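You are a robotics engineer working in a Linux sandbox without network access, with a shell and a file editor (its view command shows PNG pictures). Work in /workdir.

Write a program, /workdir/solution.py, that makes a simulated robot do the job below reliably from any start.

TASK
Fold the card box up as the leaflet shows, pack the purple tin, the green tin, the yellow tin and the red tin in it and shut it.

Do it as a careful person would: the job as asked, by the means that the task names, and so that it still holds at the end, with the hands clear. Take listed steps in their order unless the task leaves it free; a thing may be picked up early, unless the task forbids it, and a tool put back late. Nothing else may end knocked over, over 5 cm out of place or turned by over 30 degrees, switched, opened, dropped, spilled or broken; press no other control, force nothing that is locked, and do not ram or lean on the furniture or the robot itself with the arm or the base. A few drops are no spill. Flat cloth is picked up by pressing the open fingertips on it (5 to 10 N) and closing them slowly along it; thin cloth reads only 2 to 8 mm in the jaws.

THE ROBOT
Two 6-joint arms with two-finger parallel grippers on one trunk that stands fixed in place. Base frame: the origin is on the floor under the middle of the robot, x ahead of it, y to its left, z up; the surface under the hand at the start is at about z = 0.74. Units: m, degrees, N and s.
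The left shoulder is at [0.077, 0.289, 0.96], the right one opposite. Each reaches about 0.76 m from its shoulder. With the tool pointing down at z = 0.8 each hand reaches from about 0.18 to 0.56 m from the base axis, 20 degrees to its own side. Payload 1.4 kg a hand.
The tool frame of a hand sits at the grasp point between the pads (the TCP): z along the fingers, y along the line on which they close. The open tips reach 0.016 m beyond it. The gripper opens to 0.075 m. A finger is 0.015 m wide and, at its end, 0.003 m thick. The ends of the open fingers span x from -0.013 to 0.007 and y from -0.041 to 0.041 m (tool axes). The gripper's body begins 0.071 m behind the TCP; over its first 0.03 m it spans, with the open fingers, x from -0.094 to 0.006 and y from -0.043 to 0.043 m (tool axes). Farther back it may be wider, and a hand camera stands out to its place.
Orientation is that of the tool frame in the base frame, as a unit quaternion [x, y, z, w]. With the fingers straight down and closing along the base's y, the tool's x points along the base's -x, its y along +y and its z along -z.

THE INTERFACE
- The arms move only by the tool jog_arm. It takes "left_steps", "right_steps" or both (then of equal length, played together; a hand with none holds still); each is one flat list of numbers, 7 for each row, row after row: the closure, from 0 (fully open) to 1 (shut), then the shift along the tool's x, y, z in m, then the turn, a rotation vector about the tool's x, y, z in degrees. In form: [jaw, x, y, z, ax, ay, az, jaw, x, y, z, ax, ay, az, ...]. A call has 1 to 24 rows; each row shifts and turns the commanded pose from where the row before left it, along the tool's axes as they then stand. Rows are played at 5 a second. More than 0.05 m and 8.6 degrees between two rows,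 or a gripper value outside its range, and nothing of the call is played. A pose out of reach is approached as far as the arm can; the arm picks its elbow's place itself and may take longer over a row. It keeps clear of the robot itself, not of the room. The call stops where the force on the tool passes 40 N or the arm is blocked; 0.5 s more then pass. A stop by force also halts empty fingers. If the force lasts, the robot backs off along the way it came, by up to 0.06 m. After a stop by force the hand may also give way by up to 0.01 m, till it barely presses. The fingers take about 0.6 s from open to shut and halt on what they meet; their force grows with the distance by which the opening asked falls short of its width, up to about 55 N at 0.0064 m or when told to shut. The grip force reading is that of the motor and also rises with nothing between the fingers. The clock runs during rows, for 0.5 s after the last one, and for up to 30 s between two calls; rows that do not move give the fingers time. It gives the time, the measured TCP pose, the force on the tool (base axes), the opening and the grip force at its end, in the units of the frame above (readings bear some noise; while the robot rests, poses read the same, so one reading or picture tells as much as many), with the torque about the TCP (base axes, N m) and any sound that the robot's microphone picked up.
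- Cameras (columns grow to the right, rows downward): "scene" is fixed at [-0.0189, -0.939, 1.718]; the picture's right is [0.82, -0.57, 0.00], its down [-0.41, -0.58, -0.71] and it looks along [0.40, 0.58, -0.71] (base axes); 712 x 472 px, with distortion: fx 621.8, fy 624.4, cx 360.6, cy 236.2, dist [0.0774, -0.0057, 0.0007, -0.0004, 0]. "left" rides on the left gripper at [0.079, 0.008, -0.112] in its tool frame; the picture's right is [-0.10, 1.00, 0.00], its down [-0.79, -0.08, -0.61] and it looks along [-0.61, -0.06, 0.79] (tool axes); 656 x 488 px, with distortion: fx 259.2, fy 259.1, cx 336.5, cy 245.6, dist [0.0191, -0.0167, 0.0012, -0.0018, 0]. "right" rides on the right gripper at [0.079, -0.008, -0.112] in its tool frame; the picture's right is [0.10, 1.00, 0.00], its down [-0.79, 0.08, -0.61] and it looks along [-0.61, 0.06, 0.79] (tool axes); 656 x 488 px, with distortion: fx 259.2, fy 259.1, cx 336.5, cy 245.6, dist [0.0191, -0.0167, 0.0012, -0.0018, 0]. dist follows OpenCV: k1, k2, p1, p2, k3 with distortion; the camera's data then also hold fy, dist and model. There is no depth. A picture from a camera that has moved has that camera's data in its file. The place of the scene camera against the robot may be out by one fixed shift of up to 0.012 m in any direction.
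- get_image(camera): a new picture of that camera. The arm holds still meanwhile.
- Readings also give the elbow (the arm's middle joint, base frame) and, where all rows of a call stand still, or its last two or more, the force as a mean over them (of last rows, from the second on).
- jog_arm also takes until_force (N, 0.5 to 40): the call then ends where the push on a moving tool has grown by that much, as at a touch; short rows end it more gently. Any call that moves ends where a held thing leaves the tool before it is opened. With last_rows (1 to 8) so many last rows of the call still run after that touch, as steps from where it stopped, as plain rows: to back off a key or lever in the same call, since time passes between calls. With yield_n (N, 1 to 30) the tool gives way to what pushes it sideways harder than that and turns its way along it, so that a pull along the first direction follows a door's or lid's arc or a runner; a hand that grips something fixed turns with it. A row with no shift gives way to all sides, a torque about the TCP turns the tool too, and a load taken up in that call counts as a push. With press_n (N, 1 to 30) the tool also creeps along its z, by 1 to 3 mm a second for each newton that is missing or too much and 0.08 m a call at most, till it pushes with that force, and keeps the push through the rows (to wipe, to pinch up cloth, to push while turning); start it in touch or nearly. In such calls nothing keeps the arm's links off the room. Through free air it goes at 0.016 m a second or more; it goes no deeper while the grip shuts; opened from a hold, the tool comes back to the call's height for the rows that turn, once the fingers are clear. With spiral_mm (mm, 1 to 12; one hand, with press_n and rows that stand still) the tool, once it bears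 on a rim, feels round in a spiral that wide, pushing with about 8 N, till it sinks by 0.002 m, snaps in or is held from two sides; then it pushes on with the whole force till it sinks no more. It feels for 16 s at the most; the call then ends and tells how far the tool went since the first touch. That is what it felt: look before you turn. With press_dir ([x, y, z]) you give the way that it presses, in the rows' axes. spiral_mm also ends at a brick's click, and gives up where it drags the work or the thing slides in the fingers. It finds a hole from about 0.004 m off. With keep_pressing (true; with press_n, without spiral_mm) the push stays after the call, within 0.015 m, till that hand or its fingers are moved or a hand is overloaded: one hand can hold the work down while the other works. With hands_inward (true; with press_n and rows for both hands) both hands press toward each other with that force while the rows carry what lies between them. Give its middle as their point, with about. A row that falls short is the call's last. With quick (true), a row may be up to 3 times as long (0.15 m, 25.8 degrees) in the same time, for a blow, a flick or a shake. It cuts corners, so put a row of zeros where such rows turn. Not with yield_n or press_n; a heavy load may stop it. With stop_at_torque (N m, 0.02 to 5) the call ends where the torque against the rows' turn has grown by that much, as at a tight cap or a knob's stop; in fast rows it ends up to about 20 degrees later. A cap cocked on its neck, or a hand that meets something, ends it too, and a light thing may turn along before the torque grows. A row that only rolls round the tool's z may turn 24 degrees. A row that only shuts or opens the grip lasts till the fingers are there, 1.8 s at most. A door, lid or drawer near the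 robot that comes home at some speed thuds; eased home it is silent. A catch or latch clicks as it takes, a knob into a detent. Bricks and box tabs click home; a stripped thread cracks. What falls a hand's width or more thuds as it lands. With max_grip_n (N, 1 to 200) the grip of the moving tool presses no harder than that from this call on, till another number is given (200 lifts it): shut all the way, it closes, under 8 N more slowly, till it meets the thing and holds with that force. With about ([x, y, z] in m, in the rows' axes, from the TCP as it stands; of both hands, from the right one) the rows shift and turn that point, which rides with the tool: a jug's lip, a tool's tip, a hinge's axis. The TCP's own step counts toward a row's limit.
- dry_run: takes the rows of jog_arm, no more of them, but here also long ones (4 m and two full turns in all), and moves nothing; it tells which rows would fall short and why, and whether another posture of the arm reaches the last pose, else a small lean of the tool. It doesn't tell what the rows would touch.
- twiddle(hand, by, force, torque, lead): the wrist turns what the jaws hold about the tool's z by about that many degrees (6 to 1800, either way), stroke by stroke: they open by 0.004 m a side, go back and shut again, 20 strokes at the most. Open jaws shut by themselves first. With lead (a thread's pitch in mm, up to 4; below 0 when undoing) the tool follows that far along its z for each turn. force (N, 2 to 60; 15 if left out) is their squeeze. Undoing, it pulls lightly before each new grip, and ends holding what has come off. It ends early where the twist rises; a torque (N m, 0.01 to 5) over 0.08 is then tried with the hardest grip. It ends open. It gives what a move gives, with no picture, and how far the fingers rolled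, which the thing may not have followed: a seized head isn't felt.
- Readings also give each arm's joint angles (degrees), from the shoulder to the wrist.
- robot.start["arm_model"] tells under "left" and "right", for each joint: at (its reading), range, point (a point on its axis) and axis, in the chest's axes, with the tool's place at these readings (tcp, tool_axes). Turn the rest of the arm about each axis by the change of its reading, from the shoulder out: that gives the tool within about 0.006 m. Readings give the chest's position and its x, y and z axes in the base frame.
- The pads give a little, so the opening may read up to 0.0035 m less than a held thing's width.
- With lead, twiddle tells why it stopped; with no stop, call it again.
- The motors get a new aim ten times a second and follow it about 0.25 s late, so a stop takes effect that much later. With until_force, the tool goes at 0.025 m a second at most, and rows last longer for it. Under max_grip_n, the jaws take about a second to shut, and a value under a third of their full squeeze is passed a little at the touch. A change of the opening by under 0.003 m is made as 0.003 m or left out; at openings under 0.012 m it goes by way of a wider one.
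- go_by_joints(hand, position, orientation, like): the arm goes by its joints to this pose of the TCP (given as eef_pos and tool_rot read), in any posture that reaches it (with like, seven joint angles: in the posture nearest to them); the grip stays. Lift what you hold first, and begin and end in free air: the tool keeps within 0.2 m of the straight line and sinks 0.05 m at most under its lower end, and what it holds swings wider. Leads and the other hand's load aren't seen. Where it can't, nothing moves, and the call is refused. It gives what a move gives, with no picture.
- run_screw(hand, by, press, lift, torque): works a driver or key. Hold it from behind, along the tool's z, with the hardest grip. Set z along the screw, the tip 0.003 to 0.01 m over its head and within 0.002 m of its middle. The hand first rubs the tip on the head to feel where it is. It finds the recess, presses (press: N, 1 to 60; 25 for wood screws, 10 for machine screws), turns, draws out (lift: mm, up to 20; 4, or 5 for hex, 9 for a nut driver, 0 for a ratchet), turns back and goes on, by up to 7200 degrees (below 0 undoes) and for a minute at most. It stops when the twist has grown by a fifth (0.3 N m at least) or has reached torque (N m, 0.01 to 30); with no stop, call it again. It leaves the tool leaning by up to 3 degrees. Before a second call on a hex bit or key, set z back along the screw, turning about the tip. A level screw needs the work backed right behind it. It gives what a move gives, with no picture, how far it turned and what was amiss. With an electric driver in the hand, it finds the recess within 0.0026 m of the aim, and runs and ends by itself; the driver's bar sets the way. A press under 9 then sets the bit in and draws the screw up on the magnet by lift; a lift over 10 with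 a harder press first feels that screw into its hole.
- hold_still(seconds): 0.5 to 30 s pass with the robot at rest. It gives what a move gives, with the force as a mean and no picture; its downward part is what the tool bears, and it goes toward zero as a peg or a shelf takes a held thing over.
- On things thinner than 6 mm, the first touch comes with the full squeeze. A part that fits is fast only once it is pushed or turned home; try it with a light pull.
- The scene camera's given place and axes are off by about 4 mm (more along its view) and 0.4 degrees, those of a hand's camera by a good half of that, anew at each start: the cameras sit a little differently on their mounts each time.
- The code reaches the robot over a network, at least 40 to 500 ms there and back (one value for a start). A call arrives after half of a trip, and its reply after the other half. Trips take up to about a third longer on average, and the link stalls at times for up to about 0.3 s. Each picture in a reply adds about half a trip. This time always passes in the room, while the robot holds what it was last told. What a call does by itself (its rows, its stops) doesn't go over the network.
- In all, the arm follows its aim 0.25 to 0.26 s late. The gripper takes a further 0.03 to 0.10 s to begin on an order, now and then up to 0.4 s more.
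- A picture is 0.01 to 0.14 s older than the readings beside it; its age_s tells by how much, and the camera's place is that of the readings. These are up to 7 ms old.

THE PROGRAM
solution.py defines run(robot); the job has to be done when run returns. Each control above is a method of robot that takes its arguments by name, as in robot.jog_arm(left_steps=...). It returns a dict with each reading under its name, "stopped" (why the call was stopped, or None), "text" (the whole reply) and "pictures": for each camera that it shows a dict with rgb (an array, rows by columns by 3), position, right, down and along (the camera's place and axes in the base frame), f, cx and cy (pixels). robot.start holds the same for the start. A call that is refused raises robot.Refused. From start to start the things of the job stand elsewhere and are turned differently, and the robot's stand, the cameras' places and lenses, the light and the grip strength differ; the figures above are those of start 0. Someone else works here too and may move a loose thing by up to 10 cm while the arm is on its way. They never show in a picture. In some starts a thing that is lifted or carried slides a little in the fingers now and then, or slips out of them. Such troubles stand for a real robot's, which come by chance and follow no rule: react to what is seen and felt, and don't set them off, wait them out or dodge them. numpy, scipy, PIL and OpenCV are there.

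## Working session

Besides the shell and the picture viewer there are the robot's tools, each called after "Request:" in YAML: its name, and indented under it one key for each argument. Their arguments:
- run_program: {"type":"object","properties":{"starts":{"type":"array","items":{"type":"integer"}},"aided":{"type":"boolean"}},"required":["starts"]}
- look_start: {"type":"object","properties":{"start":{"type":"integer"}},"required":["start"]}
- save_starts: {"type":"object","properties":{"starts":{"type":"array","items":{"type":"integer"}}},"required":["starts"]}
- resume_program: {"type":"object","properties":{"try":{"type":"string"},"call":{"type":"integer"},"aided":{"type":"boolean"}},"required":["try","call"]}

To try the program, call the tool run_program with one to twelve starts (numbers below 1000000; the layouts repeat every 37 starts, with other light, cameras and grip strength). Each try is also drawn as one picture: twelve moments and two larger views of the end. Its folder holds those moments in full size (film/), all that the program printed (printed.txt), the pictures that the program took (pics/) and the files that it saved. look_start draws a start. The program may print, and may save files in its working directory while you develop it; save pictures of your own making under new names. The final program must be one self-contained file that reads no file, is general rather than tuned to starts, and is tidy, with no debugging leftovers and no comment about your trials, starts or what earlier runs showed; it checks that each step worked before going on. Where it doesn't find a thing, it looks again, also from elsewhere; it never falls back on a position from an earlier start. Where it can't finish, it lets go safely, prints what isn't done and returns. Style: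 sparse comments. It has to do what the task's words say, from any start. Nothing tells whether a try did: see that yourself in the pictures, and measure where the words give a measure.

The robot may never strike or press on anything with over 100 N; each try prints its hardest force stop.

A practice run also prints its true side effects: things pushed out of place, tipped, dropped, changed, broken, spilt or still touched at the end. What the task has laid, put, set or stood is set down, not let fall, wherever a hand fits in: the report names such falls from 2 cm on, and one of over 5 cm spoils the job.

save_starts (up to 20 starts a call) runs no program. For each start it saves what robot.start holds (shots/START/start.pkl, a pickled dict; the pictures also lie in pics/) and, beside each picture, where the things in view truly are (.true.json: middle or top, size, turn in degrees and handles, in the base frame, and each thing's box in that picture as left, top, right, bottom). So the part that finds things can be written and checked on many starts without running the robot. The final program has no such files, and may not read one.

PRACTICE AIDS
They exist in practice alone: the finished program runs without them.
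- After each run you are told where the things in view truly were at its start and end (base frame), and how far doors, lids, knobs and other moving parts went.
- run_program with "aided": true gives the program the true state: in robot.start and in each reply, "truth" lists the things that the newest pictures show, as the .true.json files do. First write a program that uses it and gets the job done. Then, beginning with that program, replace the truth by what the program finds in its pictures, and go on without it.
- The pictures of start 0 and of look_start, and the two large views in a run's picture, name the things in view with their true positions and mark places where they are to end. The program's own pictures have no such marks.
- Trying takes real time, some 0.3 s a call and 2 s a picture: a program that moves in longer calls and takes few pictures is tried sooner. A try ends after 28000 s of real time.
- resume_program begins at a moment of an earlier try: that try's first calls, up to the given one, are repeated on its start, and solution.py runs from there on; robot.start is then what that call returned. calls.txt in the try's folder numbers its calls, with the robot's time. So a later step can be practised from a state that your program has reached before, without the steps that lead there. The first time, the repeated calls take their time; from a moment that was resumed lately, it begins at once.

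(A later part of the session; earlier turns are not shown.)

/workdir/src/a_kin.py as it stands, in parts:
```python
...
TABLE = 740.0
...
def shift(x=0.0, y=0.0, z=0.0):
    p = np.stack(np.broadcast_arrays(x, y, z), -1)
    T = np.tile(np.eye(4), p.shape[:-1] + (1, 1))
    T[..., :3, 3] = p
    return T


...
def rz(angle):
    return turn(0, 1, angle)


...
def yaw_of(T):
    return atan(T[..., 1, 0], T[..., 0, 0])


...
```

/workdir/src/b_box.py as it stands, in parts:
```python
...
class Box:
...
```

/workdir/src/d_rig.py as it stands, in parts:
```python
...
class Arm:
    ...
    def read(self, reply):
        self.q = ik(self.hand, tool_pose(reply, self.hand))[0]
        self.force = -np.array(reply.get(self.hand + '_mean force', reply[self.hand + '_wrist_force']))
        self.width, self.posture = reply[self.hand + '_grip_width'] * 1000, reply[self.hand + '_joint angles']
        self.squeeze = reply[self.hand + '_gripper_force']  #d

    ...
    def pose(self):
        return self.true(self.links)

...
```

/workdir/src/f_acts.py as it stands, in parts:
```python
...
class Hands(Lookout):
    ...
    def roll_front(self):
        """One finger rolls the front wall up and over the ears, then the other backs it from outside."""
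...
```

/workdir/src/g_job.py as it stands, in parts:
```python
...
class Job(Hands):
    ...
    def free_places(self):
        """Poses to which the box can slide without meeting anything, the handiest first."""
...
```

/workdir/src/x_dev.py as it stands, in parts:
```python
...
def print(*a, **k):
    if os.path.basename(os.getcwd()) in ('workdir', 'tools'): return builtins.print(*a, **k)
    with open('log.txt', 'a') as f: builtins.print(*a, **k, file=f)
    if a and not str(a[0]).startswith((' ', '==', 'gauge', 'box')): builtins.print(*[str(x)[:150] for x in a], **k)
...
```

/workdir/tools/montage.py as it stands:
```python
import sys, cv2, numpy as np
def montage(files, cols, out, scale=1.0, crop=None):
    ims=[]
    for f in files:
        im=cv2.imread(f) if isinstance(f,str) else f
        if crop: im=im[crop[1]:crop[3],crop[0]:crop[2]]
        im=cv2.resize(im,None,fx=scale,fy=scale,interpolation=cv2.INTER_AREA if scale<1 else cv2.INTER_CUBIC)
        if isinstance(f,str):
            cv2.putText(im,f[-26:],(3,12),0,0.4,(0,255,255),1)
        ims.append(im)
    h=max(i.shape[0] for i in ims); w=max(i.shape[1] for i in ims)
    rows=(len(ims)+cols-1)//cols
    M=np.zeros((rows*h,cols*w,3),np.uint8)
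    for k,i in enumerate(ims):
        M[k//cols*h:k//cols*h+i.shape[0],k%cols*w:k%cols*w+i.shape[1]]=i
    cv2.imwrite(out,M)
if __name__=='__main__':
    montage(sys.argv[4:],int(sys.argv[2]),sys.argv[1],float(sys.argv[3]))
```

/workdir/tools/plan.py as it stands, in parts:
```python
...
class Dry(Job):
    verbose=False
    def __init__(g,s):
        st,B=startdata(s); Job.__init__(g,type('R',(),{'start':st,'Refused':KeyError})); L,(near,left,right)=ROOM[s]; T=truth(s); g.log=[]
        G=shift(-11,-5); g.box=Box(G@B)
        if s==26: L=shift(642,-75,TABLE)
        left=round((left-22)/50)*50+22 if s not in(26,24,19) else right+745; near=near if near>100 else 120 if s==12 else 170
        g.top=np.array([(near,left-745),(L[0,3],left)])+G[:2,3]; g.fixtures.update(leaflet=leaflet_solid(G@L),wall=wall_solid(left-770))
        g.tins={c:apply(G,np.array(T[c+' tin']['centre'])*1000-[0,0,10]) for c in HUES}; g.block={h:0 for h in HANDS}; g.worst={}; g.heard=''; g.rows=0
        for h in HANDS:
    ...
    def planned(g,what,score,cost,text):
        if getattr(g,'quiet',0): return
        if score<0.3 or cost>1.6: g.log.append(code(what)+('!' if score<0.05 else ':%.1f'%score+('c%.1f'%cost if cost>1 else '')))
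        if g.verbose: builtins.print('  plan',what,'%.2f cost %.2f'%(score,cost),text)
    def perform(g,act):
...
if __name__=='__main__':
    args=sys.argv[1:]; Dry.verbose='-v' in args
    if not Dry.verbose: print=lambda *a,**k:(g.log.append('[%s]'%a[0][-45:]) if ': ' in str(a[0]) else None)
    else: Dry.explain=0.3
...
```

```bash
cd /workdir; cat src/e_eyes.py
```

```text
# The way, in the tool's axes, in which the camera has a clear view past the fingers.
GAZE = np.array([-0.235, 0, 0.972])
RAW_CAMERA, CAMERA, PLACE = [10] * 3 + [2.5] * 3, [2] * 3 + [0.5] * 3, [5, 5, 2]
Sighting = namedtuple('Sighting', 'hand q box weight place lens')


def worth(fit):
    return fit.matched.sum() - 0.4 * fit.seen.sum() if sound(fit, 15) else 0


def offset(A, B):
    """How far the blank's outline lies apart in these two poses."""
    return norm(apply(A, RIM) - apply(B, RIM), axis=1).mean()


class Lookout(Rig):
    """Finds the things, calibrates the arms on the flat blank and keeps track of the box."""

    def __init__(self, robot):
        super().__init__(robot)
        self.sightings, self.places, self.top, self.doing = [], [], None, 'find the things'

    def view(self, hand, q=None, lens=None):
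        arm, other = self.arms[hand], self.arms[OTHER[hand]]
        q = arm.links if q is None else q
        return View(lens or arm.lens, arm.camera(q), np.vstack([arm.balls(q, arm.width), other.balls(other.links, other.width)]), self.top)

    def picture(self, hand):
        return self.view(hand, lens=self.call('get_image', camera=hand)['pictures'][hand])

    def sights(self, hand, targets, distances):
        """Joint angles in easy reach at which the hand's camera has one of the targets in plain view."""
        arm = self.arms[hand]
        index, roll, tilt, toward, far = (a[:, 0] for a in grid(range(len(targets)), range(-180, 180, 30), [12, 30, 45], range(0, 360, 45), distances))
        poses = placed(shift(*np.array(targets)[index].T) @ ori(roll, tilt, toward), arm.mount[:3, 3] + far[:, None] * GAZE)
        score = self.rate(hand, poses[:, None], GAPE, rise=0)
        return arm.solve(poses[(score > 0.9) & (apply(poses, TIP)[:, 2] > TABLE + 45)])[0]

    def find_blank(self):
        guess = shift(390, -100, TABLE)
        for attempt in range(4):
            views = {hand: self.picture(hand) for hand in HANDS}
            places = [locate([view], box_shape(Box(guess), view), guess, (200, 260, 45), (15, 5))[0] for view in views.values()]
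            fits = [fit_box(view, Box(place), RAW_CAMERA + [0] * 3, {}) for view, place in zip(views.values(), places)]
            best = np.argmax([fit.matched.sum() * sound(fit, 1) if fit else 0 for fit in fits])
            if sound(fits[best], 85):
                self.box, self.places = Box(places[best]), [places[best]]
                for hand in (HANDS[best], HANDS[1 - best]):
                    self.calibrate(hand, views[hand].lens)
                return
            for hand, arm in self.arms.items():
                self.move(hand, shift(z=20) @ arm.goal @ rz(20 * (-1) ** attempt * (attempt + 1) * SIDE[hand]))
        raise Trouble('found no flat box')

    def survey(self):
        """Looks at the blank in postures as unlike as may be."""
        x, y = self.box.pose[:2, 3]
        self.fixtures.update(leaflet=leaflet_solid(shift(x + 130, y, TABLE)), wall=wall_solid(min(y - 350, -450)))
        for hand in ('right', 'left'):
            arm, taken = self.arms[hand], len(self.sightings)
            targets = apply(self.box.pose, [(0, y + 70 * SIDE[hand], 0) for y in (-70, 30)])
            options = self.sights(hand, targets, [230, 310])
            tried, scale = [arm.q], np.array([2, 2, 2, 1, 1, 0.6])
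            while len(self.sightings) < taken + 7 and len(tried) < 12 and len(options):
                i = np.argmax(cdist(options * scale, tried * scale).min(1))
                q, options = options[i], np.delete(options, i, 0)
                view = self.view(hand, q)
                if view.outline(self.box, view.pose).seen.sum() > 90:
                    tried.append(q)
                    with suppress(Trouble):
                        self.go(hand, arm.true(q))
                        self.calibrate(hand, self.picture(hand).lens)
            if len(self.sightings) < taken + 4:
                raise Trouble(f'the {hand} camera lost the flat box')

    def look_around(self):
        """Finds the leaflet, the table's edges and the tins."""
        x, y = self.box.pose[:2, 3]
        views = [View(s.lens, self.arms[s.hand].camera(s.q), self.arms[s.hand].balls(s.q, GAPE)) for s in self.sightings]
        for hand in HANDS:
            with suppress(Trouble):
                self.park(hand)
        scene = self.call('get_image', camera='scene')['pictures']['scene']
        wide = views + [View(scene, camera_pose(scene), np.vstack([arm.balls(arm.q, arm.width) for arm in self.arms.values()]))]
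        foot = self.seek('leaflet', wide, leaflet_shape(), shift(x + 200, y, TABLE), (120, 180, 12), (10, 3))
        # The table reaches at least as far as the blank.
        blank = apply(self.box.pose, RIM)
        edges = []
        for heading, least in ((180, x - 130), (-90, blank[:, 1].min() + 20), (90, blank[:, 1].max() + 40)):
            axis = heading % 180 // 90
            guess = shift(*((least, y) if axis == 0 else (x, least)), TABLE) @ rz(heading) @ shift(80)
            pose, score = locate(wide, edge_shape(150 if axis else 280), guess, (130 * (1 - axis), 130 * axis, 0))
            print('  edge', heading, pose[:2, 3].round(), '%.2f' % score)  #d
            edges.append(pose[axis, 3] if score > 0.15 else least)
        self.top = np.array([edges[:2], (foot[0, 3], edges[2])])
        self.fixtures.update(leaflet=leaflet_solid(foot), wall=wall_solid(edges[1] - 20))
        views += self.glance(np.array([foot[0, 3] - 130, edges[2] - 70, TABLE]))
        for colour in HUES:
            self.find_tin(colour, views)

    def calibrate(self, hand, lens):
        arm = self.arms[hand]
        view = self.view(hand, lens=lens)
        fit = fit_box(view, self.box, RAW_CAMERA + [0] * 3, {})
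        if not sound(fit, 70):
            place = locate([view], box_shape(self.box, view), self.box.pose, (130, 130, 30))[0]
            fit = fit_box(view, Box(place), RAW_CAMERA + [0] * 3, {})
            if not sound(fit, 70):
                return
            if norm((place - self.box.pose)[:2, 3]) > 25:
                self.box = Box(place)
                self.places.append(place)
        weight = np.linalg.cholesky(inv(fit.covariance[:6, :6] + np.diag([1.0] * 3 + [0.17 ** 2] * 3))).T
        self.sightings.append(Sighting(hand, arm.q.copy(), inv(fit.camera) @ fit.box.pose, weight, len(self.places) - 1, lens))

        def unpack(z):
            return dict(zip(HANDS, z[:36].reshape(2, 18))), np.array(self.places) @ shift(z[36::3], z[37::3]) @ rz(z[38::3])

        def residual(z):
            cal, places = unpack(z)
            misses = [s.weight @ untwist(s.box @ inv(places[s.place]) @ self.arms[s.hand].camera(s.q, cal[s.hand])) for s in self.sightings]
            return np.concatenate([z[:36] / np.tile(CAL_SPREAD, 2)] + misses)

        guess = np.concatenate([self.arms[h].cal for h in HANDS] + [np.zeros(3 * len(self.places))])
        z = least_squares(residual, guess, loss='soft_l1', f_scale=2.0, x_scale=np.r_[CAL_SPREAD, CAL_SPREAD, [5, 5, 1] * len(self.places)], max_nfev=8).x
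        print('  cal', hand, fit.matched.sum(), fit.seen.sum(), untwist(inv(view.pose) @ fit.camera).round(1), 'rms %.2f' % residual(z)[36:].std())  #d
        cal, places = unpack(z)
        self.box.pose, self.places = places[-1], list(places)
        for arm in self.arms.values():
            arm.cal = cal[arm.hand]

    def glance(self, target):
        """A picture of a place from as steep above as may be, if there is one to be had."""
        hand = 'left' if target[1] > -80 else 'right'
        arm, options = self.arms[hand], self.sights(hand, [target], [260, 330])
        if len(options) == 0:
            return []
        steepness = -unit(target - arm.camera(options)[:, :3, 3])[:, 2]
        try:
            self.go(hand, arm.true(options[np.argmax(steepness - norm(options - arm.q, axis=1) / 1000)]), GAPE)
        except Trouble:
            self.withdraw()
        return [self.picture(hand)]

    def seek(self, what, views, shape, guess, spans, steps=(10, 3), likely=()):
        """Finds a thing in the pictures at hand, or else in new ones from elsewhere."""
        views = list(views)
        around = guess[:3, 3] + np.r_[spans[:2], 0] * [(0, 0.7, 0), (-0.3, 0, 0), (0, -0.6, 0), (0.4, 0.6, 0), (-0.5, 0.6, 0), (0.4, -0.2, 0)]
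        for target in [None, *likely, *around]:
            views += [] if target is None else self.glance(target)
            pose, score = locate(views, shape, guess, spans, steps) if views else (guess, 0)
            print('  seek', what, pose[:2, 3].round(), '%.2f' % score)  #d
            if score > 0.15:
                return pose
        raise Trouble('found no ' + what)

    def find_tin(self, colour, views=(), likely=()):
        spans = np.r_[(self.top[1] - self.top[0]) / 2 + [30, 60], 0]
        guess = shift(*self.top.mean(0) + [30, 0], TABLE)
        self.tins[colour] = self.seek(colour + ' tin', views, tin_shape(colour), guess, spans, (7, 3), likely)[:3, 3]

    def on_table(self, points, margin):
        return ((points[..., :2] > self.top[0] + margin) & (points[..., :2] < self.top[1] + [99, -margin])).all(-1)

    def doubts(self, loose=()):
        bent = [name for name, angle in self.box.angles.items() if angle or (name.endswith('ear') and self.box.angles[PANELS[name].parent] > 40)]
        return {name: 3 for name in bent + ['lid'] * ('back' in bent)} | {name: 4 for name in loose}

    def accept(self, fit):
        least = {name: -40 if name.endswith('ear') else 0 for name in PANELS} | (dict(back=0.5, lid=-5) if self.box.angles['back'] else {})
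        self.box = Box(fit.box.pose, {name: max(float(angle), least[name]) for name, angle in fit.box.angles.items()})

    def refit(self, view, doubts, without=()):
        """Fits the box where it was, or where it has been moved to."""
        best = fit_box(view, self.box, CAMERA + PLACE, doubts, without)
        if sound(best, 25, share=0.76):
            return best
        wide = fit_box(view, self.box, CAMERA + [18, 18, 4], doubts, without)
        for pose in [locate([view], box_shape(self.box, view), self.box.pose, (130, 130, 30))[0]] + ([wide.box.pose] if wide else []):
            fit = fit_box(view, Box(pose, self.box.angles), CAMERA + PLACE, doubts, without)
            if worth(fit) > 1.1 * worth(best) + 4:
                best = fit
        return best

    def look(self, hand):
        """Looks at the box from where the hand is about to work. Gives the move that sets planned poses right."""
        view = self.picture(hand)
        fit = self.refit(view, self.doubts())
        self.record('look', hand, view, fit)  #d
        if not sound(fit, 15):
            if fit and fit.matched.sum() < 0.4 * fit.seen.sum() > 16:
                raise Trouble('the box does not look as it did')
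            return np.eye(4)
        if offset(self.box.pose, fit.box.pose) > 14:
            self.box.pose = fit.box.pose
            raise Trouble('the box has been moved')
        error = view.pose @ inv(fit.camera) @ fit.box.pose @ inv(self.box.pose)
        tip = apply(self.arms[hand].pose, TIP) - [0, 0, 25]
        self.box.pose = fit.box.pose
        return placed(shift(*apply(error, tip)) @ rz(yaw_of(error)), tip)

    def vantage(self, names, tried):
        """The hand and posture from which these creases and the box's place would be measured best."""
        wanted = moved_by(names) if names else moved_by(['base'])
        target = rim_points(panel_poses(self.box, np.eye(4)))[0][wanted].mean(0)
        target += 0.25 * (self.box.pose[:3, 3] - target)
        doubts, rated = self.doubts(names) | {name: 30 for name in names}, []
        spread = np.r_[CAMERA, PLACE, list(doubts.values())]
        for hand, arm in self.arms.items():
            options = self.sights(hand, [target], [210, 280])
            for q in np.random.default_rng(len(tried)).permutation(options)[:22]:
                view = self.view(hand, q)
                outline = view.outline(self.box, view.pose)
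                J = slopes(view, self.box, view.pose, list(doubts), np.zeros(len(spread)), outline)
                weight = np.where(outline.on_table, 0.3, np.where(CUT & (outline.cut > 1.5), 0.2, 0.02))[outline.seen]
                left = np.sqrt(np.diag(inv(J.T @ (J * weight[:, None]) + np.diag(spread ** -2.0))))
                cost = sum(left[9 + list(doubts).index(name)] for name in names) / max(len(names), 1) + left[6:9].sum() / 3
                cost += 20 / (1 + np.sum(outline.seen & wanted & CUT)) + 200 / (1 + outline.seen.sum()) + norm(q - arm.q) / 250
                cost += 3 * np.clip(1 - np.median(outline.slant[wanted]) / 0.35, 0, 1) * bool(names)
                rated.append((cost + 5 * sum(norm(view.pose[:3, 3] - eye) < 100 for eye in tried), hand, q))
        if not rated:
            raise Trouble('found no place to look from')
        return min(rated, key=lambda option: option[0])[1:]

    def inspect(self, *scans):
        """Measures the box's place and some creases. Each scan gives rows of angles that these might have."""
        names, tried, fits = [name for angles in scans for name in angles], [], []

        def alike(a, b, angle):
            return offset(a.pose, b.pose) < 12 and all(abs(a.angles[name] - b.angles[name]) < angle for name in names)

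        for _ in range(6):
            hand, q = self.vantage(names, tried)
            tried.append(self.arms[hand].camera(q)[:3, 3])
            try:
                self.go(hand, self.arms[hand].true(q))
            except Trouble:
                self.withdraw()
                continue
            view = self.picture(hand)
            fit = self.measure(view, scans)
            self.record('inspect', hand, view, fit, scans)  #d
            if sound(fit, 30) and all(sound(fit, 6, moved_by(angles), 0.4) for angles in scans):
                # What is faint or unlooked for has to be seen twice.
                plain = all(sound(fit, 6, moved_by(angles), 0.62) for angles in scans) and alike(fit.box, self.box, 13)
                agreeing = [earlier for earlier in fits if alike(fit.box, earlier.box, 7)]
                if plain or agreeing:
                    return self.accept(fit)
                fits.append(fit)
        if not fits:
            raise Trouble('could not make out the box')
        self.accept(max(fits, key=worth))

    def measure(self, view, scans):
        names = [name for angles in scans for name in angles]
        steady = {name: doubt for name, doubt in self.doubts().items() if name not in names}
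        fit, expected = self.refit(view, steady, names), fit_box(view, self.box, CAMERA + PLACE, self.doubts(names))
        if not sound(fit, 20):
            return expected
        box = fit.box
        for i, angles in enumerate(scans):
            box = box.but(scan(view, box, fit.camera, angles, [name for later in scans[i + 1:] for name in later]))
        fit = fit_box(view, box, CAMERA + PLACE, self.doubts(names))
        return max(fit, expected, key=worth)
```

```bash
cd /workdir; cat src/x_dev.py tools/final.sh tools/mk.sh tools/br.sh tmp/full.py; (OMP_NUM_THREADS=1 timeout 900 python3 tools/plan.py -v 12 > tmp/p12.txt 2>&1 &)
```

```text
import pickle, os, time, builtins
def print(*a, **k):
    if os.path.basename(os.getcwd()) in ('workdir', 'tools'): return builtins.print(*a, **k)
    with open('log.txt', 'a') as f: builtins.print(*a, **k, file=f)
    if a and not str(a[0]).startswith((' ', '==', 'gauge', 'box')): builtins.print(*[str(x)[:150] for x in a], **k)
NAMES = {'card box ' + k: v for k, v in {'front wall': 'front', 'wall top': 'top', 'inner wall': 'inner', 'back wall': 'back', 'lid': 'lid', 'tuck flap': 'tuck'}.items()}
for _a, _b in (('right', 'near'), ('left', 'far')):
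    for _c, _d in (('side', 'side'), ('front ear', 'front ear'), ('back ear', 'back ear'), ('lid wing', 'wing')):
        NAMES[f'card box {_a} {_c}'] = f'{_b} {_d}'
def _short(k): return ''.join(w[0] for w in k.split()) if ' ' in k else k
def _note(g, reply):
    if not hasattr(g, 'ta'): g.ta = {}; g.tbox = None; g.ttins = {}; g.shown = {}; g.ttilt = 0
    truth = reply.get('truth') or []; g.fresh = set()
    for t in truth:
        n = t['name']
        if 'now' in t:
            k = NAMES.get(n, 'tuck' if 'flap' in n else n); g.ta[k] = t['now']; g.fresh.add(k)
        elif n.endswith(' tin'): g.ttins[n[:-4]] = np.array(t['centre']) * 1000 - [0, 0, 10]
        elif n == 'card box':
            c = np.array(t['centre']) * 1000; yaw = (t['yaw']) % 360 - 180; num = den = 0
            for u in truth:
                k = NAMES.get(u['name'])
                if k in PANELS and PANELS[k].parent == 'base' and 'pivot' in u:
                    m = PANELS[k].hinge; d = np.array(u['pivot'][:2]) * 1000 - c[:2]
                    num += m[0] * d[1] - m[1] * d[0]; den += m[0] * d[0] + m[1] * d[1]
            if den > 10000 and t['tilt'] < 3: yaw = (atan(num, den) + yaw) / 2
            g.tbox = shift(c[0], c[1], TABLE) @ rz(yaw); g.ttilt = t['tilt']; g.fresh.add('box')
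_call = Rig.call
def _call2(g, name, **a):
    g.calls = getattr(g, 'calls', 0) + 1; r = _call(g, name, **a)
    if name == 'get_image': _note(g, r)
    return r
Rig.call = _call2
def _where(g, B):
    if g.tbox is None: return ''
    D = inv(B) @ getattr(g, 'gauge', np.eye(4)) @ g.tbox
    return 'd(%.0f %.0f %.1f)%s ' % (D[0, 3], D[1, 3], yaw_of(D), ('' if 'box' in g.fresh else '~') + (' t%s' % g.ttilt if g.ttilt else ''))
def _state(g, cam):
    if not getattr(g, 'aided', False): return ''
    g.call('get_image', camera=cam)
    return _where(g, g.box.pose) + ' '.join('%s=%.0f' % (_short(k), v) for k, v in g.ta.items() if k in g.fresh and abs(v - g.box.angles.get(k, 0)) > 2.5)
Rig.state = _state
def _tips(g):
    return ' '.join('%s%s F%s' % (h[0], apply(inv(g.box.pose) @ a.pose, TIP).round(), (g.box.pose[:3, :3].T @ a.force).round()) for h, a in g.arms.items())
Rig.tips = _tips
def _planned(g, what, score, cost, text):
    if not getattr(g, 'quiet', 0): print('  plan', what, '%.2f cost %.2f' % (score, cost), text)
Rig.planned = _planned
def _stopped(g, hand, steps, rows, first, reply):
    m = re.search(r'row (\d+)', reply['stopped'] or [l for l in reply['text'].split('\n') if 'out of reach' in l][0]); arm = g.arms[hand]
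    s = steps[rows[min(first + int(m[1]), len(rows)) - 1][0]] if m else steps[-1]; q = arm.loaded(arm.solve(s.pose)[0], s.force, s.point)
    import traceback
    print('  at call', g.calls, [f.name + str(f.lineno) for f in traceback.extract_stack()[-6:-2]], 'q', q.round(), 'now', arm.q.round(), 'trunk %.2f' % off_trunk(hand, q, arm.width), 'F', arm.force.round(), 'w %.0f' % arm.width)
Rig.stopped = _stopped
def _trace(g, hand, k, step, lag):
    if getattr(g, 'verbose', 0) == 3:
        a = g.arms[hand]; u, v, z = apply(inv(g.ground('front')) @ a.pose, step.point); u -= 3
        if k in g.shots: g.call('get_image', camera=OTHER[hand])
        return print('   ', k, 'R %.1f polar %.0f' % (np.hypot(u, z - 1.5), atan(z - 1.5, u)), 'lag', (g.box.pose[:3, :3].T @ lag).round(), (g.box.pose[:3, :3].T @ a.force).round(), *['%s=%.0f' % (_short(n), g.ta[n]) for n in g.watch if n in g.fresh and k in g.shots])
    if getattr(g, 'verbose', 0):
        g.call('get_image', camera=OTHER[hand] if g.verbose == 2 else hand)
        return print('   ', k, 'lag', (g.box.pose[:3, :3].T @ lag).round(), (g.box.pose[:3, :3].T @ g.arms[hand].force).round(), 'w%.0f' % g.arms[hand].width, *['%s=%.0f' % (_short(n), g.ta[n]) for n in g.watch if n in g.fresh])
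    if norm(lag) > 7 or norm(g.arms[hand].force) > 18: print('   lag', hand, k, (g.box.pose[:3, :3].T @ lag).round(), (g.box.pose[:3, :3].T @ g.arms[hand].force).round())
Rig.trace = _trace
def _record(g, kind, hand, view, fit, scans=None):
    d = dict(kind=kind, hand=hand, lens={k: v for k, v in view.lens.items() if k != 'rgb'}, jpg=cv2.imencode('.png', view.lens['rgb'])[1], pose=view.pose, top=view.top,
             free=np.packbits(np.isfinite(view.free)), box=(g.box.pose, dict(g.box.angles)), scans=scans, ta=dict(g.ta), fresh=set(g.fresh), tbox=g.tbox, gauge=getattr(g, 'gauge', np.eye(4)), ttins=dict(g.ttins), tip=apply(g.arms[hand].pose, TIP))
    if kind == 'tin':
        d['tin'] = fit; print('  tin', fit[0], '%.2f' % fit[2], (fit[1][:2, 3] - apply(d['gauge'], g.ttins[fit[0]])[:2]).round(1) if fit[0] in g.ttins else '')
    elif fit is None: print('  ' + kind, hand, 'no fit')
    else:
        names = [n for a in scans or () for n in a]; e = view.pose @ inv(fit.camera) @ fit.box.pose @ inv(g.box.pose); tip = d['tip'] - [0, 0, 25]
        ang = ' '.join('%s=%.0f%s' % (_short(k), v, '/%.0f%s' % (g.ta[k], '' if k in g.fresh else '~') if k in g.ta else '') for k, v in fit.box.angles.items() if k in names or abs(v - g.box.angles[k]) > 4 or (k in g.fresh and abs(v - g.ta[k]) > 3))
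        print('  ' + kind, '#%d' % g.calls, hand, '%d/%d' % (fit.matched.sum(), fit.seen.sum()), *['%d/%d' % (fit.matched[moved_by(a)].sum(), fit.seen[moved_by(a)].sum()) for a in scans or ()], 'fix', (apply(e, tip) - tip).round(1), _where(g, fit.box.pose) + ang)
    pickle.dump(d, open('see_%04d.pkl' % g.calls, 'wb'))
Rig.record = _record
def _checkpoint(g, name):
    d = {k: v for k, v in g.__dict__.items() if k not in ('robot', 'sightings')}
    d.update(arms={h: a.__dict__ | {'step': tuple(a.step)} for h, a in g.arms.items()}, box=g.box.__dict__, fixtures={k: tuple(v) for k, v in g.fixtures.items()})
    pickle.dump(d, open('at_%d.pkl' % g.calls, 'wb')); print('  checkpoint', g.calls, 'cpu %.0f' % time.process_time())
Rig.checkpoint = _checkpoint
def restore(robot, run, call, cls=None):
    d = pickle.load(open('/workdir/runs/%s/at_%d.pkl' % (run, call), 'rb')); cls = cls or Job
    g = cls.__new__(cls); g.__dict__.update(d); g.robot = robot; g.sightings = []
    for h in HANDS:
        a = Arm.__new__(Arm); a.__dict__.update(d['arms'][h]); g.arms[h] = a
    g.box = Box(**d['box']); g.fixtures = {k: Solid(*v) for k, v in d['fixtures'].items()} | FIXTURES
    g.setbacks = 0; g.aided = 'truth' in robot.start; g.busy = dict(g.busy) if isinstance(g.busy, dict) else {}
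    for a in g.arms.values(): a.step = Step(*getattr(a, 'step', [a.command]))
    return g
def begin(robot):
    g = Job(robot); _note(g, robot.start); g.aided = 'truth' in robot.start; g.next = 0
    g.find_blank(); g.survey(); g.look_around()
    if g.aided:
        g.gauge = g.box.pose @ inv(g.tbox)
        print('gauge', untwist(inv(g.tbox) @ g.box.pose).round(1), {k: (v - apply(g.gauge, g.ttins[k]))[:2].round().tolist() for k, v in g.tins.items() if k in g.ttins})
    print('box', g.box.pose[:2, 3].round(), '%.0f' % yaw_of(g.box.pose), 'top', g.top.round().tolist()); g.checkpoint('cal')
    return g
def why(g, hand, poses, width, force=None, point=TIP, box=None, touch=(), top=1, rise=0):
    arm = g.arms[hand]; q, slack = arm.solve(poses); pushed = q if force is None else arm.loaded(q, force, point)
    parts = {'j%d' % (j + 1): np.minimum(np.minimum(q, pushed) - LOWEST, HIGHEST - np.maximum(q, pushed))[..., j] / 7 for j in range(6)}
    parts['reach'] = (slack - (0 if force is None else 0.35 * norm(force, axis=-1))) / 12
    c = arm.balls(q, np.broadcast_to(width, slack.shape)); need = np.minimum(0.2 * FROM_TIP, 20)
    for name, solid in (g.fixtures | {n: tin_solid(p) for n, p in g.tins.items()} | (box or g.box).solids()).items():
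        gap = np.where(REAL, distance(solid, c) - RADII, np.inf)
        parts[name] = (np.where(ON_FINGER, np.inf, gap / need) if name in touch else np.where(FROM_TIP > 15, gap / need, np.inf) if name == 'table' else gap / (need + 4)).min(-1)
    parts['trunk'] = (distance(BOARD, balls(hand, pushed, np.broadcast_to(width, slack.shape))) - RADII - 7).min(-1) / 12
    tot = np.min([v.min(-1) for v in parts.values()], 0)
    for i in np.argsort(-tot)[:top]:
        print('  why', hand, ' '.join('%s[%d]=%.2f' % (k, v[i].argmin(), v[i].min()) for k, v in sorted(parts.items(), key=lambda kv: kv[1][i].min())[:3]))
_rate = Rig.rate
def _rate2(g, hand, poses, width, **k):
    s = _rate(g, hand, poses, width, **k)
    if s.max() < getattr(g, 'explain', -9) and len(s) > 4 and not getattr(g, 'quiet', 0): why(g, hand, poses, width, **k)
    return s
Rig.rate = _rate2
def carry_on(g, last=99):
    try:
        for k, step in list(enumerate(g.steps()))[g.next:last]:
            g.next = k; step()
    except Trouble as t:
        print('NOT DONE', g.doing, t); g.withdraw()
    except Exception:
        import traceback; print('CRASH'); [print(l) for l in traceback.format_exc().splitlines()[-9:] if l.strip(' ~^')]
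#!/bin/bash
cd /workdir; cat src/[a-w]_*.py src/y_run.py | grep -v '#d$' > solution.py; python3 -m py_compile solution.py; wc -l solution.py
#!/bin/bash
cd /workdir; cat src/[a-w]_*.py src/x_dev.py "$@" > solution.py; python3 -m py_compile solution.py
#!/bin/bash
# tools/br.sh RUN: one line per act
grep -v "^  cal \|^  seek\|^  edge\|checkpoint\|^  astray\|^  lag\|^   lag\|^  plan\|^  v \|^  tilt\|^  hold\|^  land\|^  roll \|^  why\|^  held\|^  ready\|^  push \|^  off\|^  down l\|^gauge\|^ slid" /workdir/runs/$1/log.txt | sed 's/  */ /g; s/\[ /[/g; s/\. / /g; s/\.\]/]/g; s/== fold the/==/; s/inspect/I/; s/ fix \[[^]]*\]//; s/ d([^)]*)~\?//; s/ left / l /; s/ right / r /' | grep -v "^ look #" | sed -n "/${2:-.}/,\$p" | cut -c1-${3:-95} | awk '/^==/ {printf "\n%s", $0; next} {printf " |%s", $0}'; echo
def run(robot):
    g = begin(robot); carry_on(g)
    for hand in HANDS:
        with suppress(Trouble): g.park(hand)
    print('  end', g.state('scene'), {_short(k): round(v) for k, v in getattr(g, 'ta', {}).items()})
```

```bash
cd /workdir; cat src/c_see.py; sleep 120; cat tmp/p12.txt
```

```text
def within(outline, points):
    corners = np.array(outline, float)
    out = (np.roll(corners, -1, 0) - corners)[:, ::-1] * [1, -1]
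    return (points[..., :2] @ out.T < (corners * out).sum(1)).all(-1)


def rims():
    """Points along each panel's outline, the way out of the panel at them, and whether the card is cut there or creased."""
    rows = []
    for index, (name, panel) in enumerate(PANELS.items()):
        corners = np.array(panel.outline, float)
        joined = [other.outline for key, other in PANELS.items() if other.parent == name or key == panel.parent]
        for a, b in zip(corners, np.roll(corners, -1, 0)):
            count, out = int(norm(b - a) / 8), (b - a)[::-1] * [1, -1] / norm(b - a)
            for point in a + np.outer(np.arange(count) + 0.5, b - a) / max(count, 1):
                tab = name == 'inner' and out[1] > 0.9 and 31 < abs(point[0]) < 64
                rows.append((index, *point + [0, 2.8 * tab], CARD / 2, *out, 0, not any(within(other, point + 2 * out) for other in joined)))
    rows = np.array(rows)
    return rows[:, 0].astype(int), rows[:, 1:4], rows[:, 4:7], rows[:, 7] > 0


OWNER, RIM, OUTWARD, CUT = rims()
# Of each rim point, in the picture: the edge of the broad face, the way out, the cut's width, what lies behind it, how squarely it is seen.
Outline = namedtuple('Outline', 'pixels normals cut seen on_table slant')
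Fit = namedtuple('Fit', 'box camera covariance seen matched')


def moved_by(names):
    return np.isin(list(PANELS), family(*names))[OWNER]


def unit(v):
    return v / (norm(v, axis=-1, keepdims=True) + 1e-9)


def panel_poses(box, camera):
    return inv(camera)[..., None, :, :] @ np.stack(np.broadcast_arrays(*map(box.panel, PANELS)), -3)


def rim_points(panels):
    """In the camera's frame: the rim points, the way out, and the normal of the inner face."""
    x, y, z, origin = np.moveaxis(panels[..., OWNER, :3, :], -1, 0)
    return origin + x * RIM[:, :1] + y * RIM[:, 1:2] + z * RIM[:, 2:], x * OUTWARD[:, :1] + y * OUTWARD[:, 1:2], z


def first_hit(panels, ends):
    """How far along the ray to each rim point another panel comes, and which."""
    shares = []
    for index, (T, panel) in enumerate(zip(np.moveaxis(inv(panels), -3, 0), PANELS.values())):
        eye, rays = T[..., None, :3, 3], ends @ np.swapaxes(T[..., :3, :3], -1, -2)
        share = (CARD / 2 - eye[..., 2]) / (rays[..., 2] + 1e-9)
        inside = within(panel.outline, eye + share[..., None] * rays)
        shares.append(np.where(inside & (share > 0) & (OWNER != index), share, np.inf))
    return np.min(shares, 0), np.argmin(shares, 0)


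class View:
    """What a camera sees from a pose, past the balls that stand for the arms."""

    def __init__(self, lens, pose, centres, top=None):
        self.lens, self.pose, self.top = lens, pose, top
        rows, columns = lens['rgb'].shape[:2]
        u, v = np.meshgrid((np.arange(2, columns, 4) - lens['cx']) / lens['f'], (np.arange(2, rows, 4) - lens['cy']) / lens['f'])
        centres = apply(inv(pose), centres)
        ratio = np.resize(REAL * (RADII + np.where(abs(RADII - 13) < 2, 10, 3.5)), len(centres)) / norm(centres, axis=1)
        hidden = unit(np.dstack([u, v, np.ones_like(u)])) @ unit(centres[ratio < 0.9]).T > np.sqrt(1 - ratio[ratio < 0.9] ** 2)
        self.free = np.where(cv2.resize(hidden.any(-1).astype(np.uint8), (columns, rows)), np.nan, 1).astype(np.float32)

    @cached_property
    def logs(self):
        return np.log(cv2.GaussianBlur(self.lens['rgb'].astype(np.float32), (0, 0), 0.7) + 8) * self.free[..., None]

    @cached_property
    def warmth(self):
        """Tells card from table in any light."""
        return self.logs[..., 0] - self.logs[..., 2]

    @cached_property
    def light(self):
        return self.logs.mean(-1)

    def project(self, points):
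        x, y = np.moveaxis(points[..., :2] / np.maximum(points[..., 2:], 1), -1, 0)
        k1, k2, p1, p2, k3 = self.lens['dist']
        r2 = np.minimum(x * x + y * y, 3.0)
        gain = 1 + r2 * (k1 + r2 * (k2 + r2 * k3))
        u, v = x * gain + 2 * p1 * x * y + p2 * (r2 + 2 * x * x), y * gain + p1 * (r2 + 2 * y * y) + 2 * p2 * x * y
        return np.stack([self.lens['f'] * u + self.lens['cx'], self.lens['fy'] * v + self.lens['cy']], -1)

    def outline(self, box, camera):
        panels = panel_poses(box, camera)
        points, out, up = rim_points(panels)
        inner = (points * up).sum(-1) < 0
        near = np.where(inner[..., None], up, -up) * CARD / 2
        pixels = self.project(points + near)
        normals = unit(self.project(points + near + np.cross(up, out)) - pixels)[..., ::-1] * [1, -1]
        normals *= np.sign(((self.project(points + near + out) - pixels) * normals).sum(-1, keepdims=True))
        cut = np.maximum(((self.project(points - near) - pixels) * normals).sum(-1), 0)
        depth = norm(points, axis=-1)
        covered = first_hit(panels, points + near - out)[0] < 1
        share, behind = first_hit(panels, points + 3 * out)
        alike = abs((np.take_along_axis(panels[..., :3, 2], behind[..., None], -2) * up).sum(-1)) > 0.9
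        merged = ((share - 1) * depth < 6) & (alike | inner | ((share - 1) * depth < -6))
        seen = ~covered & ~merged & (points[..., 2] > 40) & np.isfinite(read(self.free, pixels))
        on_table, rays = np.isinf(share), (points + 5 * out) @ camera[:3, :3].T
        # The robot's chest board hides what lies behind its upper edge.
        drop = (BOARD_EDGE[1] - camera[2, 3]) / np.minimum(rays[..., 2], -1e-3)
        seen &= (drop < 0) | (camera[0, 3] + drop * rays[..., 0] > BOARD_EDGE[0])
        if self.top is not None:
            spots = camera[:2, 3] + rays[..., :2] * (TABLE - camera[2, 3]) / np.minimum(rays[..., 2:], -1e-3)
            on_table &= ((spots > self.top[0]) & (spots < self.top[1])).all(-1)
        return Outline(pixels, normals, cut, seen, on_table, abs((points * up).sum(-1)) / depth)

    def strength(self, outline, offsets):
        """How much the picture looks like the card's edge, at these offsets across the outline. Not a number where hidden."""
        pixels, normals, cut, _, on_table, slant = (part[outline.seen] for part in outline)
        along_edge = normals[:, None, None, ::-1] * [1, -1] * np.array([-4.5, -1.5, 1.5, 4.5])[:, None]

        def band(image, *distances, gather=np.mean):
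            spots = [pixels[:, None] + normals[:, None] * (offsets + np.reshape(d, (-1, 1)))[..., None] for d in distances]
            return np.mean([gather(read(image, spot[:, :, None] + along_edge), -1) for spot in spots], 0)

        def step(at):
            change = abs(band(self.light, at - 1.5, at - 0.5) - band(self.light, at + 0.5, at + 1.5))
            return change ** 2 / (change ** 2 + 0.12 ** 2) * 0.8 + 0.2 * np.tanh(2 * change)

        inside, outside = band(self.warmth, -3, -1), band(self.warmth, cut + 1, cut + 3)
        beside = np.minimum(band(self.light, -2), band(self.light, cut + 2) + 0.3 * on_table[:, None])
        dark = np.clip((beside - band(self.light, 0.35 * cut, 0.65 * cut, gather=np.min) - 0.04) / 0.35, -0.3, 1.2)
        share = np.clip(cut * np.broadcast_to(CUT, outline.seen.shape)[outline.seen] / 2 - 0.4, 0, 0.75)[:, None]
        shade = (1 - share) * (step(0) + step(cut)) / 2 + share * dark
        pale = np.nan_to_num(np.ma.median(np.ma.masked_invalid(inside[:, inside.shape[1] // 2])) - inside) * (slant > 0.2)[:, None]
        edge = np.where(on_table[:, None], 0.4 * shade + 0.6 * np.clip((inside - outside) / 0.55, -0.5, 1), 0.8 * shade)
        return edge * np.clip((0.4 - pale) / 0.15, 0, 1)


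def read(image, pixels):
    flat = np.resize(pixels.astype(np.float32), (pixels.size // 2048 + 1, 1024, 2))
    values = cv2.remap(image, flat, None, cv2.INTER_LINEAR, borderValue=(np.nan,) * 4)
    return values.reshape(-1, *image.shape[2:])[:pixels.size // 2].reshape(pixels.shape[:-1] + image.shape[2:])


def varied(box, camera, names, z):
    """The box and the camera with changes: of the camera's pose, of the box's place, of the named angles."""
    turned = Rotation.from_rotvec(z[..., 3:6], degrees=True).as_matrix()
    error = shift(*z.T[:3])
    error[..., :3, :3] = turned
    pose = box.pose @ shift(z[..., 6], z[..., 7]) @ rz(z[..., 8])
    return Box(pose, box.angles | {name: box.angles[name] + z[..., 9 + i] for i, name in enumerate(names)}), camera @ error


def slopes(view, box, camera, names, z, outline):
    """How far each point of the outline moves across it with each change."""
    points = rim_points(panel_poses(*varied(box, camera, names, z + 0.01 * np.eye(len(z) + 1, len(z)))))[0]
    pixels = view.project(points[:, outline.seen])
    return ((pixels[:-1] - pixels[-1]) * outline.normals[outline.seen]).sum(-1).T / 0.01


def sound(fit, least, points=slice(None), share=0.5):
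    return fit is not None and fit.matched[points].sum() >= max(least, share * fit.seen[points].sum())


def fit_box(view, box, spreads, doubts, without=()):
    """Draws the model's outline to the edges in the picture. Spreads are those of the camera's pose and the box's place."""
    names = list(doubts)
    spread = np.r_[spreads, list(doubts.values())] + 1e-3
    z, used = np.zeros(len(spread)), ~moved_by(without)
    for scale in (1, 0.6, 0.35, 0.2, 0.1, 0.04, 0, 0):
        outline = view.outline(*varied(box, view.pose, names, z))
        outline = outline._replace(seen=outline.seen & used)
        if outline.seen.sum() < 12:
            return None
        J = slopes(view, box, view.pose, names, z, outline)
        doubt = np.minimum(np.hypot(scale * norm(J * spread, axis=1), 1.2), 20)
        offsets = np.linspace(-2, 2, 33) * doubt[:, None]
        strength = view.strength(outline, offsets)
        hidden = np.isnan(strength[:, 16])
        best = np.argmax(np.nan_to_num(strength) * np.exp(-(offsets / doubt[:, None]) ** 2 / 8), 1)[:, None]
        found, strength = (np.take_along_axis(a, best, 1)[:, 0] for a in (offsets, np.nan_to_num(strength)))
        change = np.zeros(len(z))
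        for _ in range(4):
            miss = (found - J @ change) / doubt
            weight = np.clip(strength - 0.15, 0, 1) / (1 + miss ** 2) ** 2 / doubt ** 2 * ~hidden
            H = J.T @ (J * weight[:, None]) + np.diag(spread ** -2)
            change = np.linalg.solve(H, J.T @ (weight * found) - z / spread ** 2)
        z += change
    covariance = inv(H)
    seen, matched = np.zeros((2, len(RIM)), bool)
    seen[outline.seen], matched[outline.seen] = ~hidden, (strength > 0.3) & (abs(miss) < 1.2)
    return Fit(*varied(box, view.pose, names, z), covariance, seen, matched)


def scan(view, box, camera, angles, without):
    """Of rows of angles for some creases, those that the picture bears out best."""
    outline = view.outline(box.but(angles), camera)
    outline = outline._replace(seen=outline.seen & ~moved_by(without))
    strength = view.strength(outline, np.array([[-1.2, 0, 1.2]])).max(1)
    evidence = np.zeros(outline.seen.shape)
    evidence[outline.seen] = np.nan_to_num(strength - np.where(outline.on_table[outline.seen], 0.35, 0.22))
    # All edges of a panel that is seen edge on fall on one line.
    best = np.argmax(np.where(evidence > 0, np.clip(outline.slant / 0.12, 0.35, 1), 1) * evidence @ np.where(CUT, 1, 0.3))
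    return {name: row[best] for name, row in angles.items()}


# A shape to look for: points on its outline, the way out at them, and a tone that is higher inside than outside.
Shape = namedtuple('Shape', 'points outward tone')
# Each tin's hue, how far it may be off, and the least saturation.
HUES = {'purple': (46, 38, 0.12), 'green': (237, 32, 0.12), 'yellow': (283, 19, 0.35), 'red': (351, 24, 0.25)}


def straight(a, b, outward, count):
    return np.linspace(a, b, count), np.tile(outward, (count, 1))


def box_shape(box, view):
    points, outward, _ = rim_points(panel_poses(box, box.pose))
    panels, V = panel_poses(box, view.pose), inv(view.pose) @ box.pose
    on_rim = np.isinf(first_hit(panels, apply(V, points + 4 * outward))[0]) & (first_hit(panels, apply(V, points - outward))[0] > 1)
    return Shape(points[on_rim][::2], outward[on_rim][::2], lambda logs: (logs[..., 0] - logs[..., 2]) / 0.45)


def leaflet_shape():
    edges = [straight([0, -205, 0], [0, 205, 0], [0, 0, -1], 40)] + [straight([0, 210 * s, 10], [0, 210 * s, 120], [0, s, 0], 12) for s in (-1, 1)]
    return Shape(*(apply(ry(LEAFLET_LEAN), np.vstack(part)) for part in zip(*edges)), lambda logs: logs.mean(-1) / 0.5)


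def edge_shape(half):
    return Shape(*straight([0, -half, 0], [0, half, 0], [1, 0, 0], 40), lambda logs: (logs[..., 2] - logs[..., 0]) / 0.6)


def tin_shape(colour):
    def tone(logs):
        hue, leeway, least = HUES[colour]
        logs = cv2.GaussianBlur(logs, (0, 0), 1)
        red, blue = logs[..., 0] - logs[..., 1] - 0.04, logs[..., 2] - logs[..., 1] + 0.07
        off = abs((atan(blue, red) - hue + 180) % 360 - 180)
        likeness = np.clip(np.minimum((leeway - off) / 7, (np.hypot(red, blue) - least) / 0.15), 0, 1)
        return cv2.morphologyEx(np.nan_to_num(likeness), cv2.MORPH_CLOSE, np.ones((5, 5), np.uint8)) + 0 * likeness

    around = np.arange(0, 360, 15)
    outward = np.c_[cos(around), sin(around), 0 * around]
    return Shape(TIN_RADIUS * outward + [0, 0, TIN_HEIGHT - 3], outward, tone)


def locate(views, shape, guess, spans, steps=(10, 3)):
    """Searches so far along x and y and in turn from a guess, in ever finer steps. Gives the best pose and its score."""
    tones = [shape.tone(view.logs) for view in views]
    for step in steps:
        sizes = np.array([step, step, step / 3])
        x, y, turned = (a[:, 0] for a in grid(*(np.arange(-n, n + 1) * size for n, size in zip(np.ceil(spans / sizes), sizes))))
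        poses, scores = shift(x, y) @ guess @ rz(turned), []
        for view, tone in zip(views, tones):
            parts = np.array_split(inv(view.pose) @ poses, 1 + len(poses) * len(shape.points) // 100000)
            pairs = ([read(tone, view.project(apply(part, shape.points + s * max(step, 3.5) * shape.outward))) for s in (-1, 1)] for part in parts)
            scores.append(np.concatenate([np.nansum(np.clip(a - b, -0.3, 1) - 0.3, 1) for a, b in pairs]))
        scores = norm(np.maximum(scores, 0), axis=0) + 0.01 * np.sum(scores, 0)
        guess, spans = poses[np.argmax(scores)], np.minimum(spans, 1.5 * sizes)
    return guess, scores.max() / len(shape.points)
== fold the far side
  plan start the far side 1.50 cost 0.00 right
  v 0 facing 1 cant 0 most 32
  u -18.2 [65 65  0 65 65 65 65 65 65 65] 
== fold the far side
  plan fold the far side 0.64 cost 1.18 work 1.16 hold 0.64 gap 1.57
  v [-50.] facing [-1] lean [-15] cant [20] wide [1]
  hold left [-10.  61.   2.] tilt 45 [  2.  -0. -25.]
Traceback (most recent call last):
  File "/workdir/tools/plan.py", line 63, in <module>
    for step in g.steps(): step()
                           ~~~~^^
  File "/workdir/src/g_job.py", line 118, in sides
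    self.flap(name, 148, 83)
    ~~~~~~~~~^^^^^^^^^^^^^^^
  File "/workdir/src/g_job.py", line 110, in flap
    self.until('fold the ' + name, lambda: self.box.angles[name] >= wanted - 4 * len(sweeps), act, lambda: self.inspect(states), 12)
    ~~~~~~~~~~^^^^^^^^^^^^^^^^^^^^^^^^^^^^^^^^^^^^^^^^^^^^^^^^^^^^^^^^^^^^^^^^^^^^^^^^^^^^^^^^^^^^^^^^^^^^^^^^^^^^^^^^^^^^^^^^^^^^^^
  File "/workdir/src/g_job.py", line 29, in until
    self.perform(max(act, detour, key=partial(self.prospect, box=self.box)) if hard else act)
    ~~~~~~~~~~~~^^^^^^^^^^^^^^^^^^^^^^^^^^^^^^^^^^^^^^^^^^^^^^^^^^^^^^^^^^^^^^^^^^^^^^^^^^^^^
  File "/workdir/tools/plan.py", line 51, in perform
    f=getattr(act,'func',None); Job.perform(g,act)
                                ~~~~~~~~~~~^^^^^^^
  File "/workdir/src/g_job.py", line 41, in perform
    list(act())
    ~~~~^^^^^^^
  File "/workdir/src/g_job.py", line 106, in act
    yield from self.sweep(name, most)
  File "/workdir/src/f_acts.py", line 208, in sweep
    bias = self.follow(hand, there[5:] + there[-1:] * 2)
  File "/workdir/src/d_rig.py", line 322, in follow
    self.trace(hand, k, part[-1], lag)  #d
    ~~~~~~~~~~^^^^^^^^^^^^^^^^^^^^^^^^
  File "/workdir/src/x_dev.py", line 64, in _trace
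    return print('   ', k, 'lag', (g.box.pose[:3, :3].T @ lag).round(), (g.box.pose[:3, :3].T @ g.arms[hand].force).round(), 'w%.0f' % g.arms[hand].width, *['%s=%.0f' % (_short(n), g.ta[n]) for n in g.watch if n in g.fresh])
                                                                                                                                                                                                       ^^^^^^^
AttributeError: 'Dry' object has no attribute 'watch'. Did you mean: 'latch'?
```

```bash
cd /workdir; sed -i 's/    verbose=False/    talk=False/; s/if g.verbose: builtins/if g.talk: builtins/; s/Dry.verbose=/Dry.talk=/; s/if not Dry.verbose/if not Dry.talk/' tools/plan.py; cat tools/lib.py; cat > tmp/th.py <<'E'
import sys; sys.argv=['x']
src=open('/workdir/tools/plan.py').read().split("if __name__")[0]; exec(src)
g=Dry(12); g.talk=True
g.box.angles.update({'near side':85,'far side':85,'near front ear':88,'far front ear':88,'inner':46})
print(g.top, g.tins, g.fixtures['leaflet'].pose[:3,3], yaw_of(g.fixtures['leaflet'].pose))
fp=g.free_places(); print(len(fp), fp[:,0,3].max())
for x,y,yaw in [(350,-56,-10),(320,-20,-5),(350,-100,0),(350,0,0),(370,0,0),(395,30,-3),(350,30,10),(330,-150,10),(330,-150,-15)]:
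    g.box=Box(shift(x,y,TABLE)@rz(yaw),g.box.angles); t=time.process_time()
    try: next(g.roll_front())
    except Trouble as e: print(e)
    print(x,y,yaw,'%.1fs'%(time.process_time()-t))
E
OMP_NUM_THREADS=1 python3 tmp/th.py
```

```text
import sys; sys.path.insert(0,'/workdir/tools')
import glob, pickle, time
from dev import loadpic, truth, boxpose
from montage import montage
for _f in sorted(glob.glob('/workdir/src/[a-x]_*.py')): exec(compile(open(_f).read(),_f,'exec'))
def startdata(s):
    st=pickle.load(open(f'/workdir/shots/{s}/start.pkl','rb')); c,a=boxpose(truth(s))
    return st, shift(c[0]*1000,c[1]*1000,TABLE)@rz(np.degrees(a))
def startview(st,cam):
    B={h:balls(h,ik(h,tool_pose(st,h))[0],75) for h in HANDS}; o=[cam,OTHER[cam]] if cam in HANDS else HANDS
    return View(st['pictures'][cam],camera_pose(st['pictures'][cam]),np.vstack([B[h] for h in o]))
def draw(view,box=None,camera=None,text='',scale=1):
    im=view.lens['rgb'][:,:,::-1].copy(); im[np.isnan(view.free)]//=2; im[np.isnan(view.free),0]+=50
    im=cv2.resize(im,None,fx=scale,fy=scale,interpolation=cv2.INTER_CUBIC)
    if box is not None:
        o=view.outline(box,view.pose if camera is None else camera)
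        for p,op in zip(o.pixels[o.seen],o.open[o.seen]): cv2.circle(im,tuple(((p+.5)*scale*16-8).astype(int)),20,(0,255,0) if op else (255,255,0),-1,cv2.LINE_AA,4)
    cv2.putText(im,text,(3,18),0,0.6,(0,255,255),2); return im
[[ 109. -478.]
 [ 477.  267.]] {'purple': array([199., 160., 740.]), 'green': array([280., 185., 740.]), 'yellow': array([368., 199., 740.]), 'red': array([456., 199., 740.])} [560.25918457 -72.84929528 859.34987441] -3.3333333333333335
570 350.0
  plan press the tabs home -0.97 cost 0.84 work 1.18 hold 0.79 gap -0.97
found no room for both hands to press the tabs home
350 -56 -10 4.2s
  plan press the tabs home -1.38 cost 1.47 work 1.33 hold 0.45 gap -1.38
found no room for both hands to press the tabs home
320 -20 -5 2.9s
  plan press the tabs home -1.48 cost 0.26 work 1.33 hold 1.43 gap -1.48
found no room for both hands to press the tabs home
350 -100 0 3.6s
  plan press the tabs home -1.25 cost 2.65 work 1.50 hold 0.08 gap -1.25
found no room for both hands to press the tabs home
350 0 0 3.3s
  plan press the tabs home -0.77 cost 2.81 work 0.27 hold 1.50 gap -0.77
found no room for both hands to press the tabs home
370 0 0 4.4s
  plan press the tabs home -0.71 cost 3.60 work 0.27 hold 0.74 gap -0.71
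found no room for both hands to press the tabs home
395 30 -3 4.9s
  plan press the tabs home -1.00 cost 4.44 work 0.82 hold 0.82 gap -1.00
found no room for both hands to press the tabs home
350 30 10 2.8s
  plan press the tabs home -1.20 cost 0.67 work 0.82 hold 0.66 gap -1.20
found no room for both hands to press the tabs home
330 -150 10 4.2s
  plan press the tabs home -1.03 cost 0.59 work 0.55 hold 0.97 gap -1.03
found no room for both hands to press the tabs home
330 -150 -15 3.3s
```

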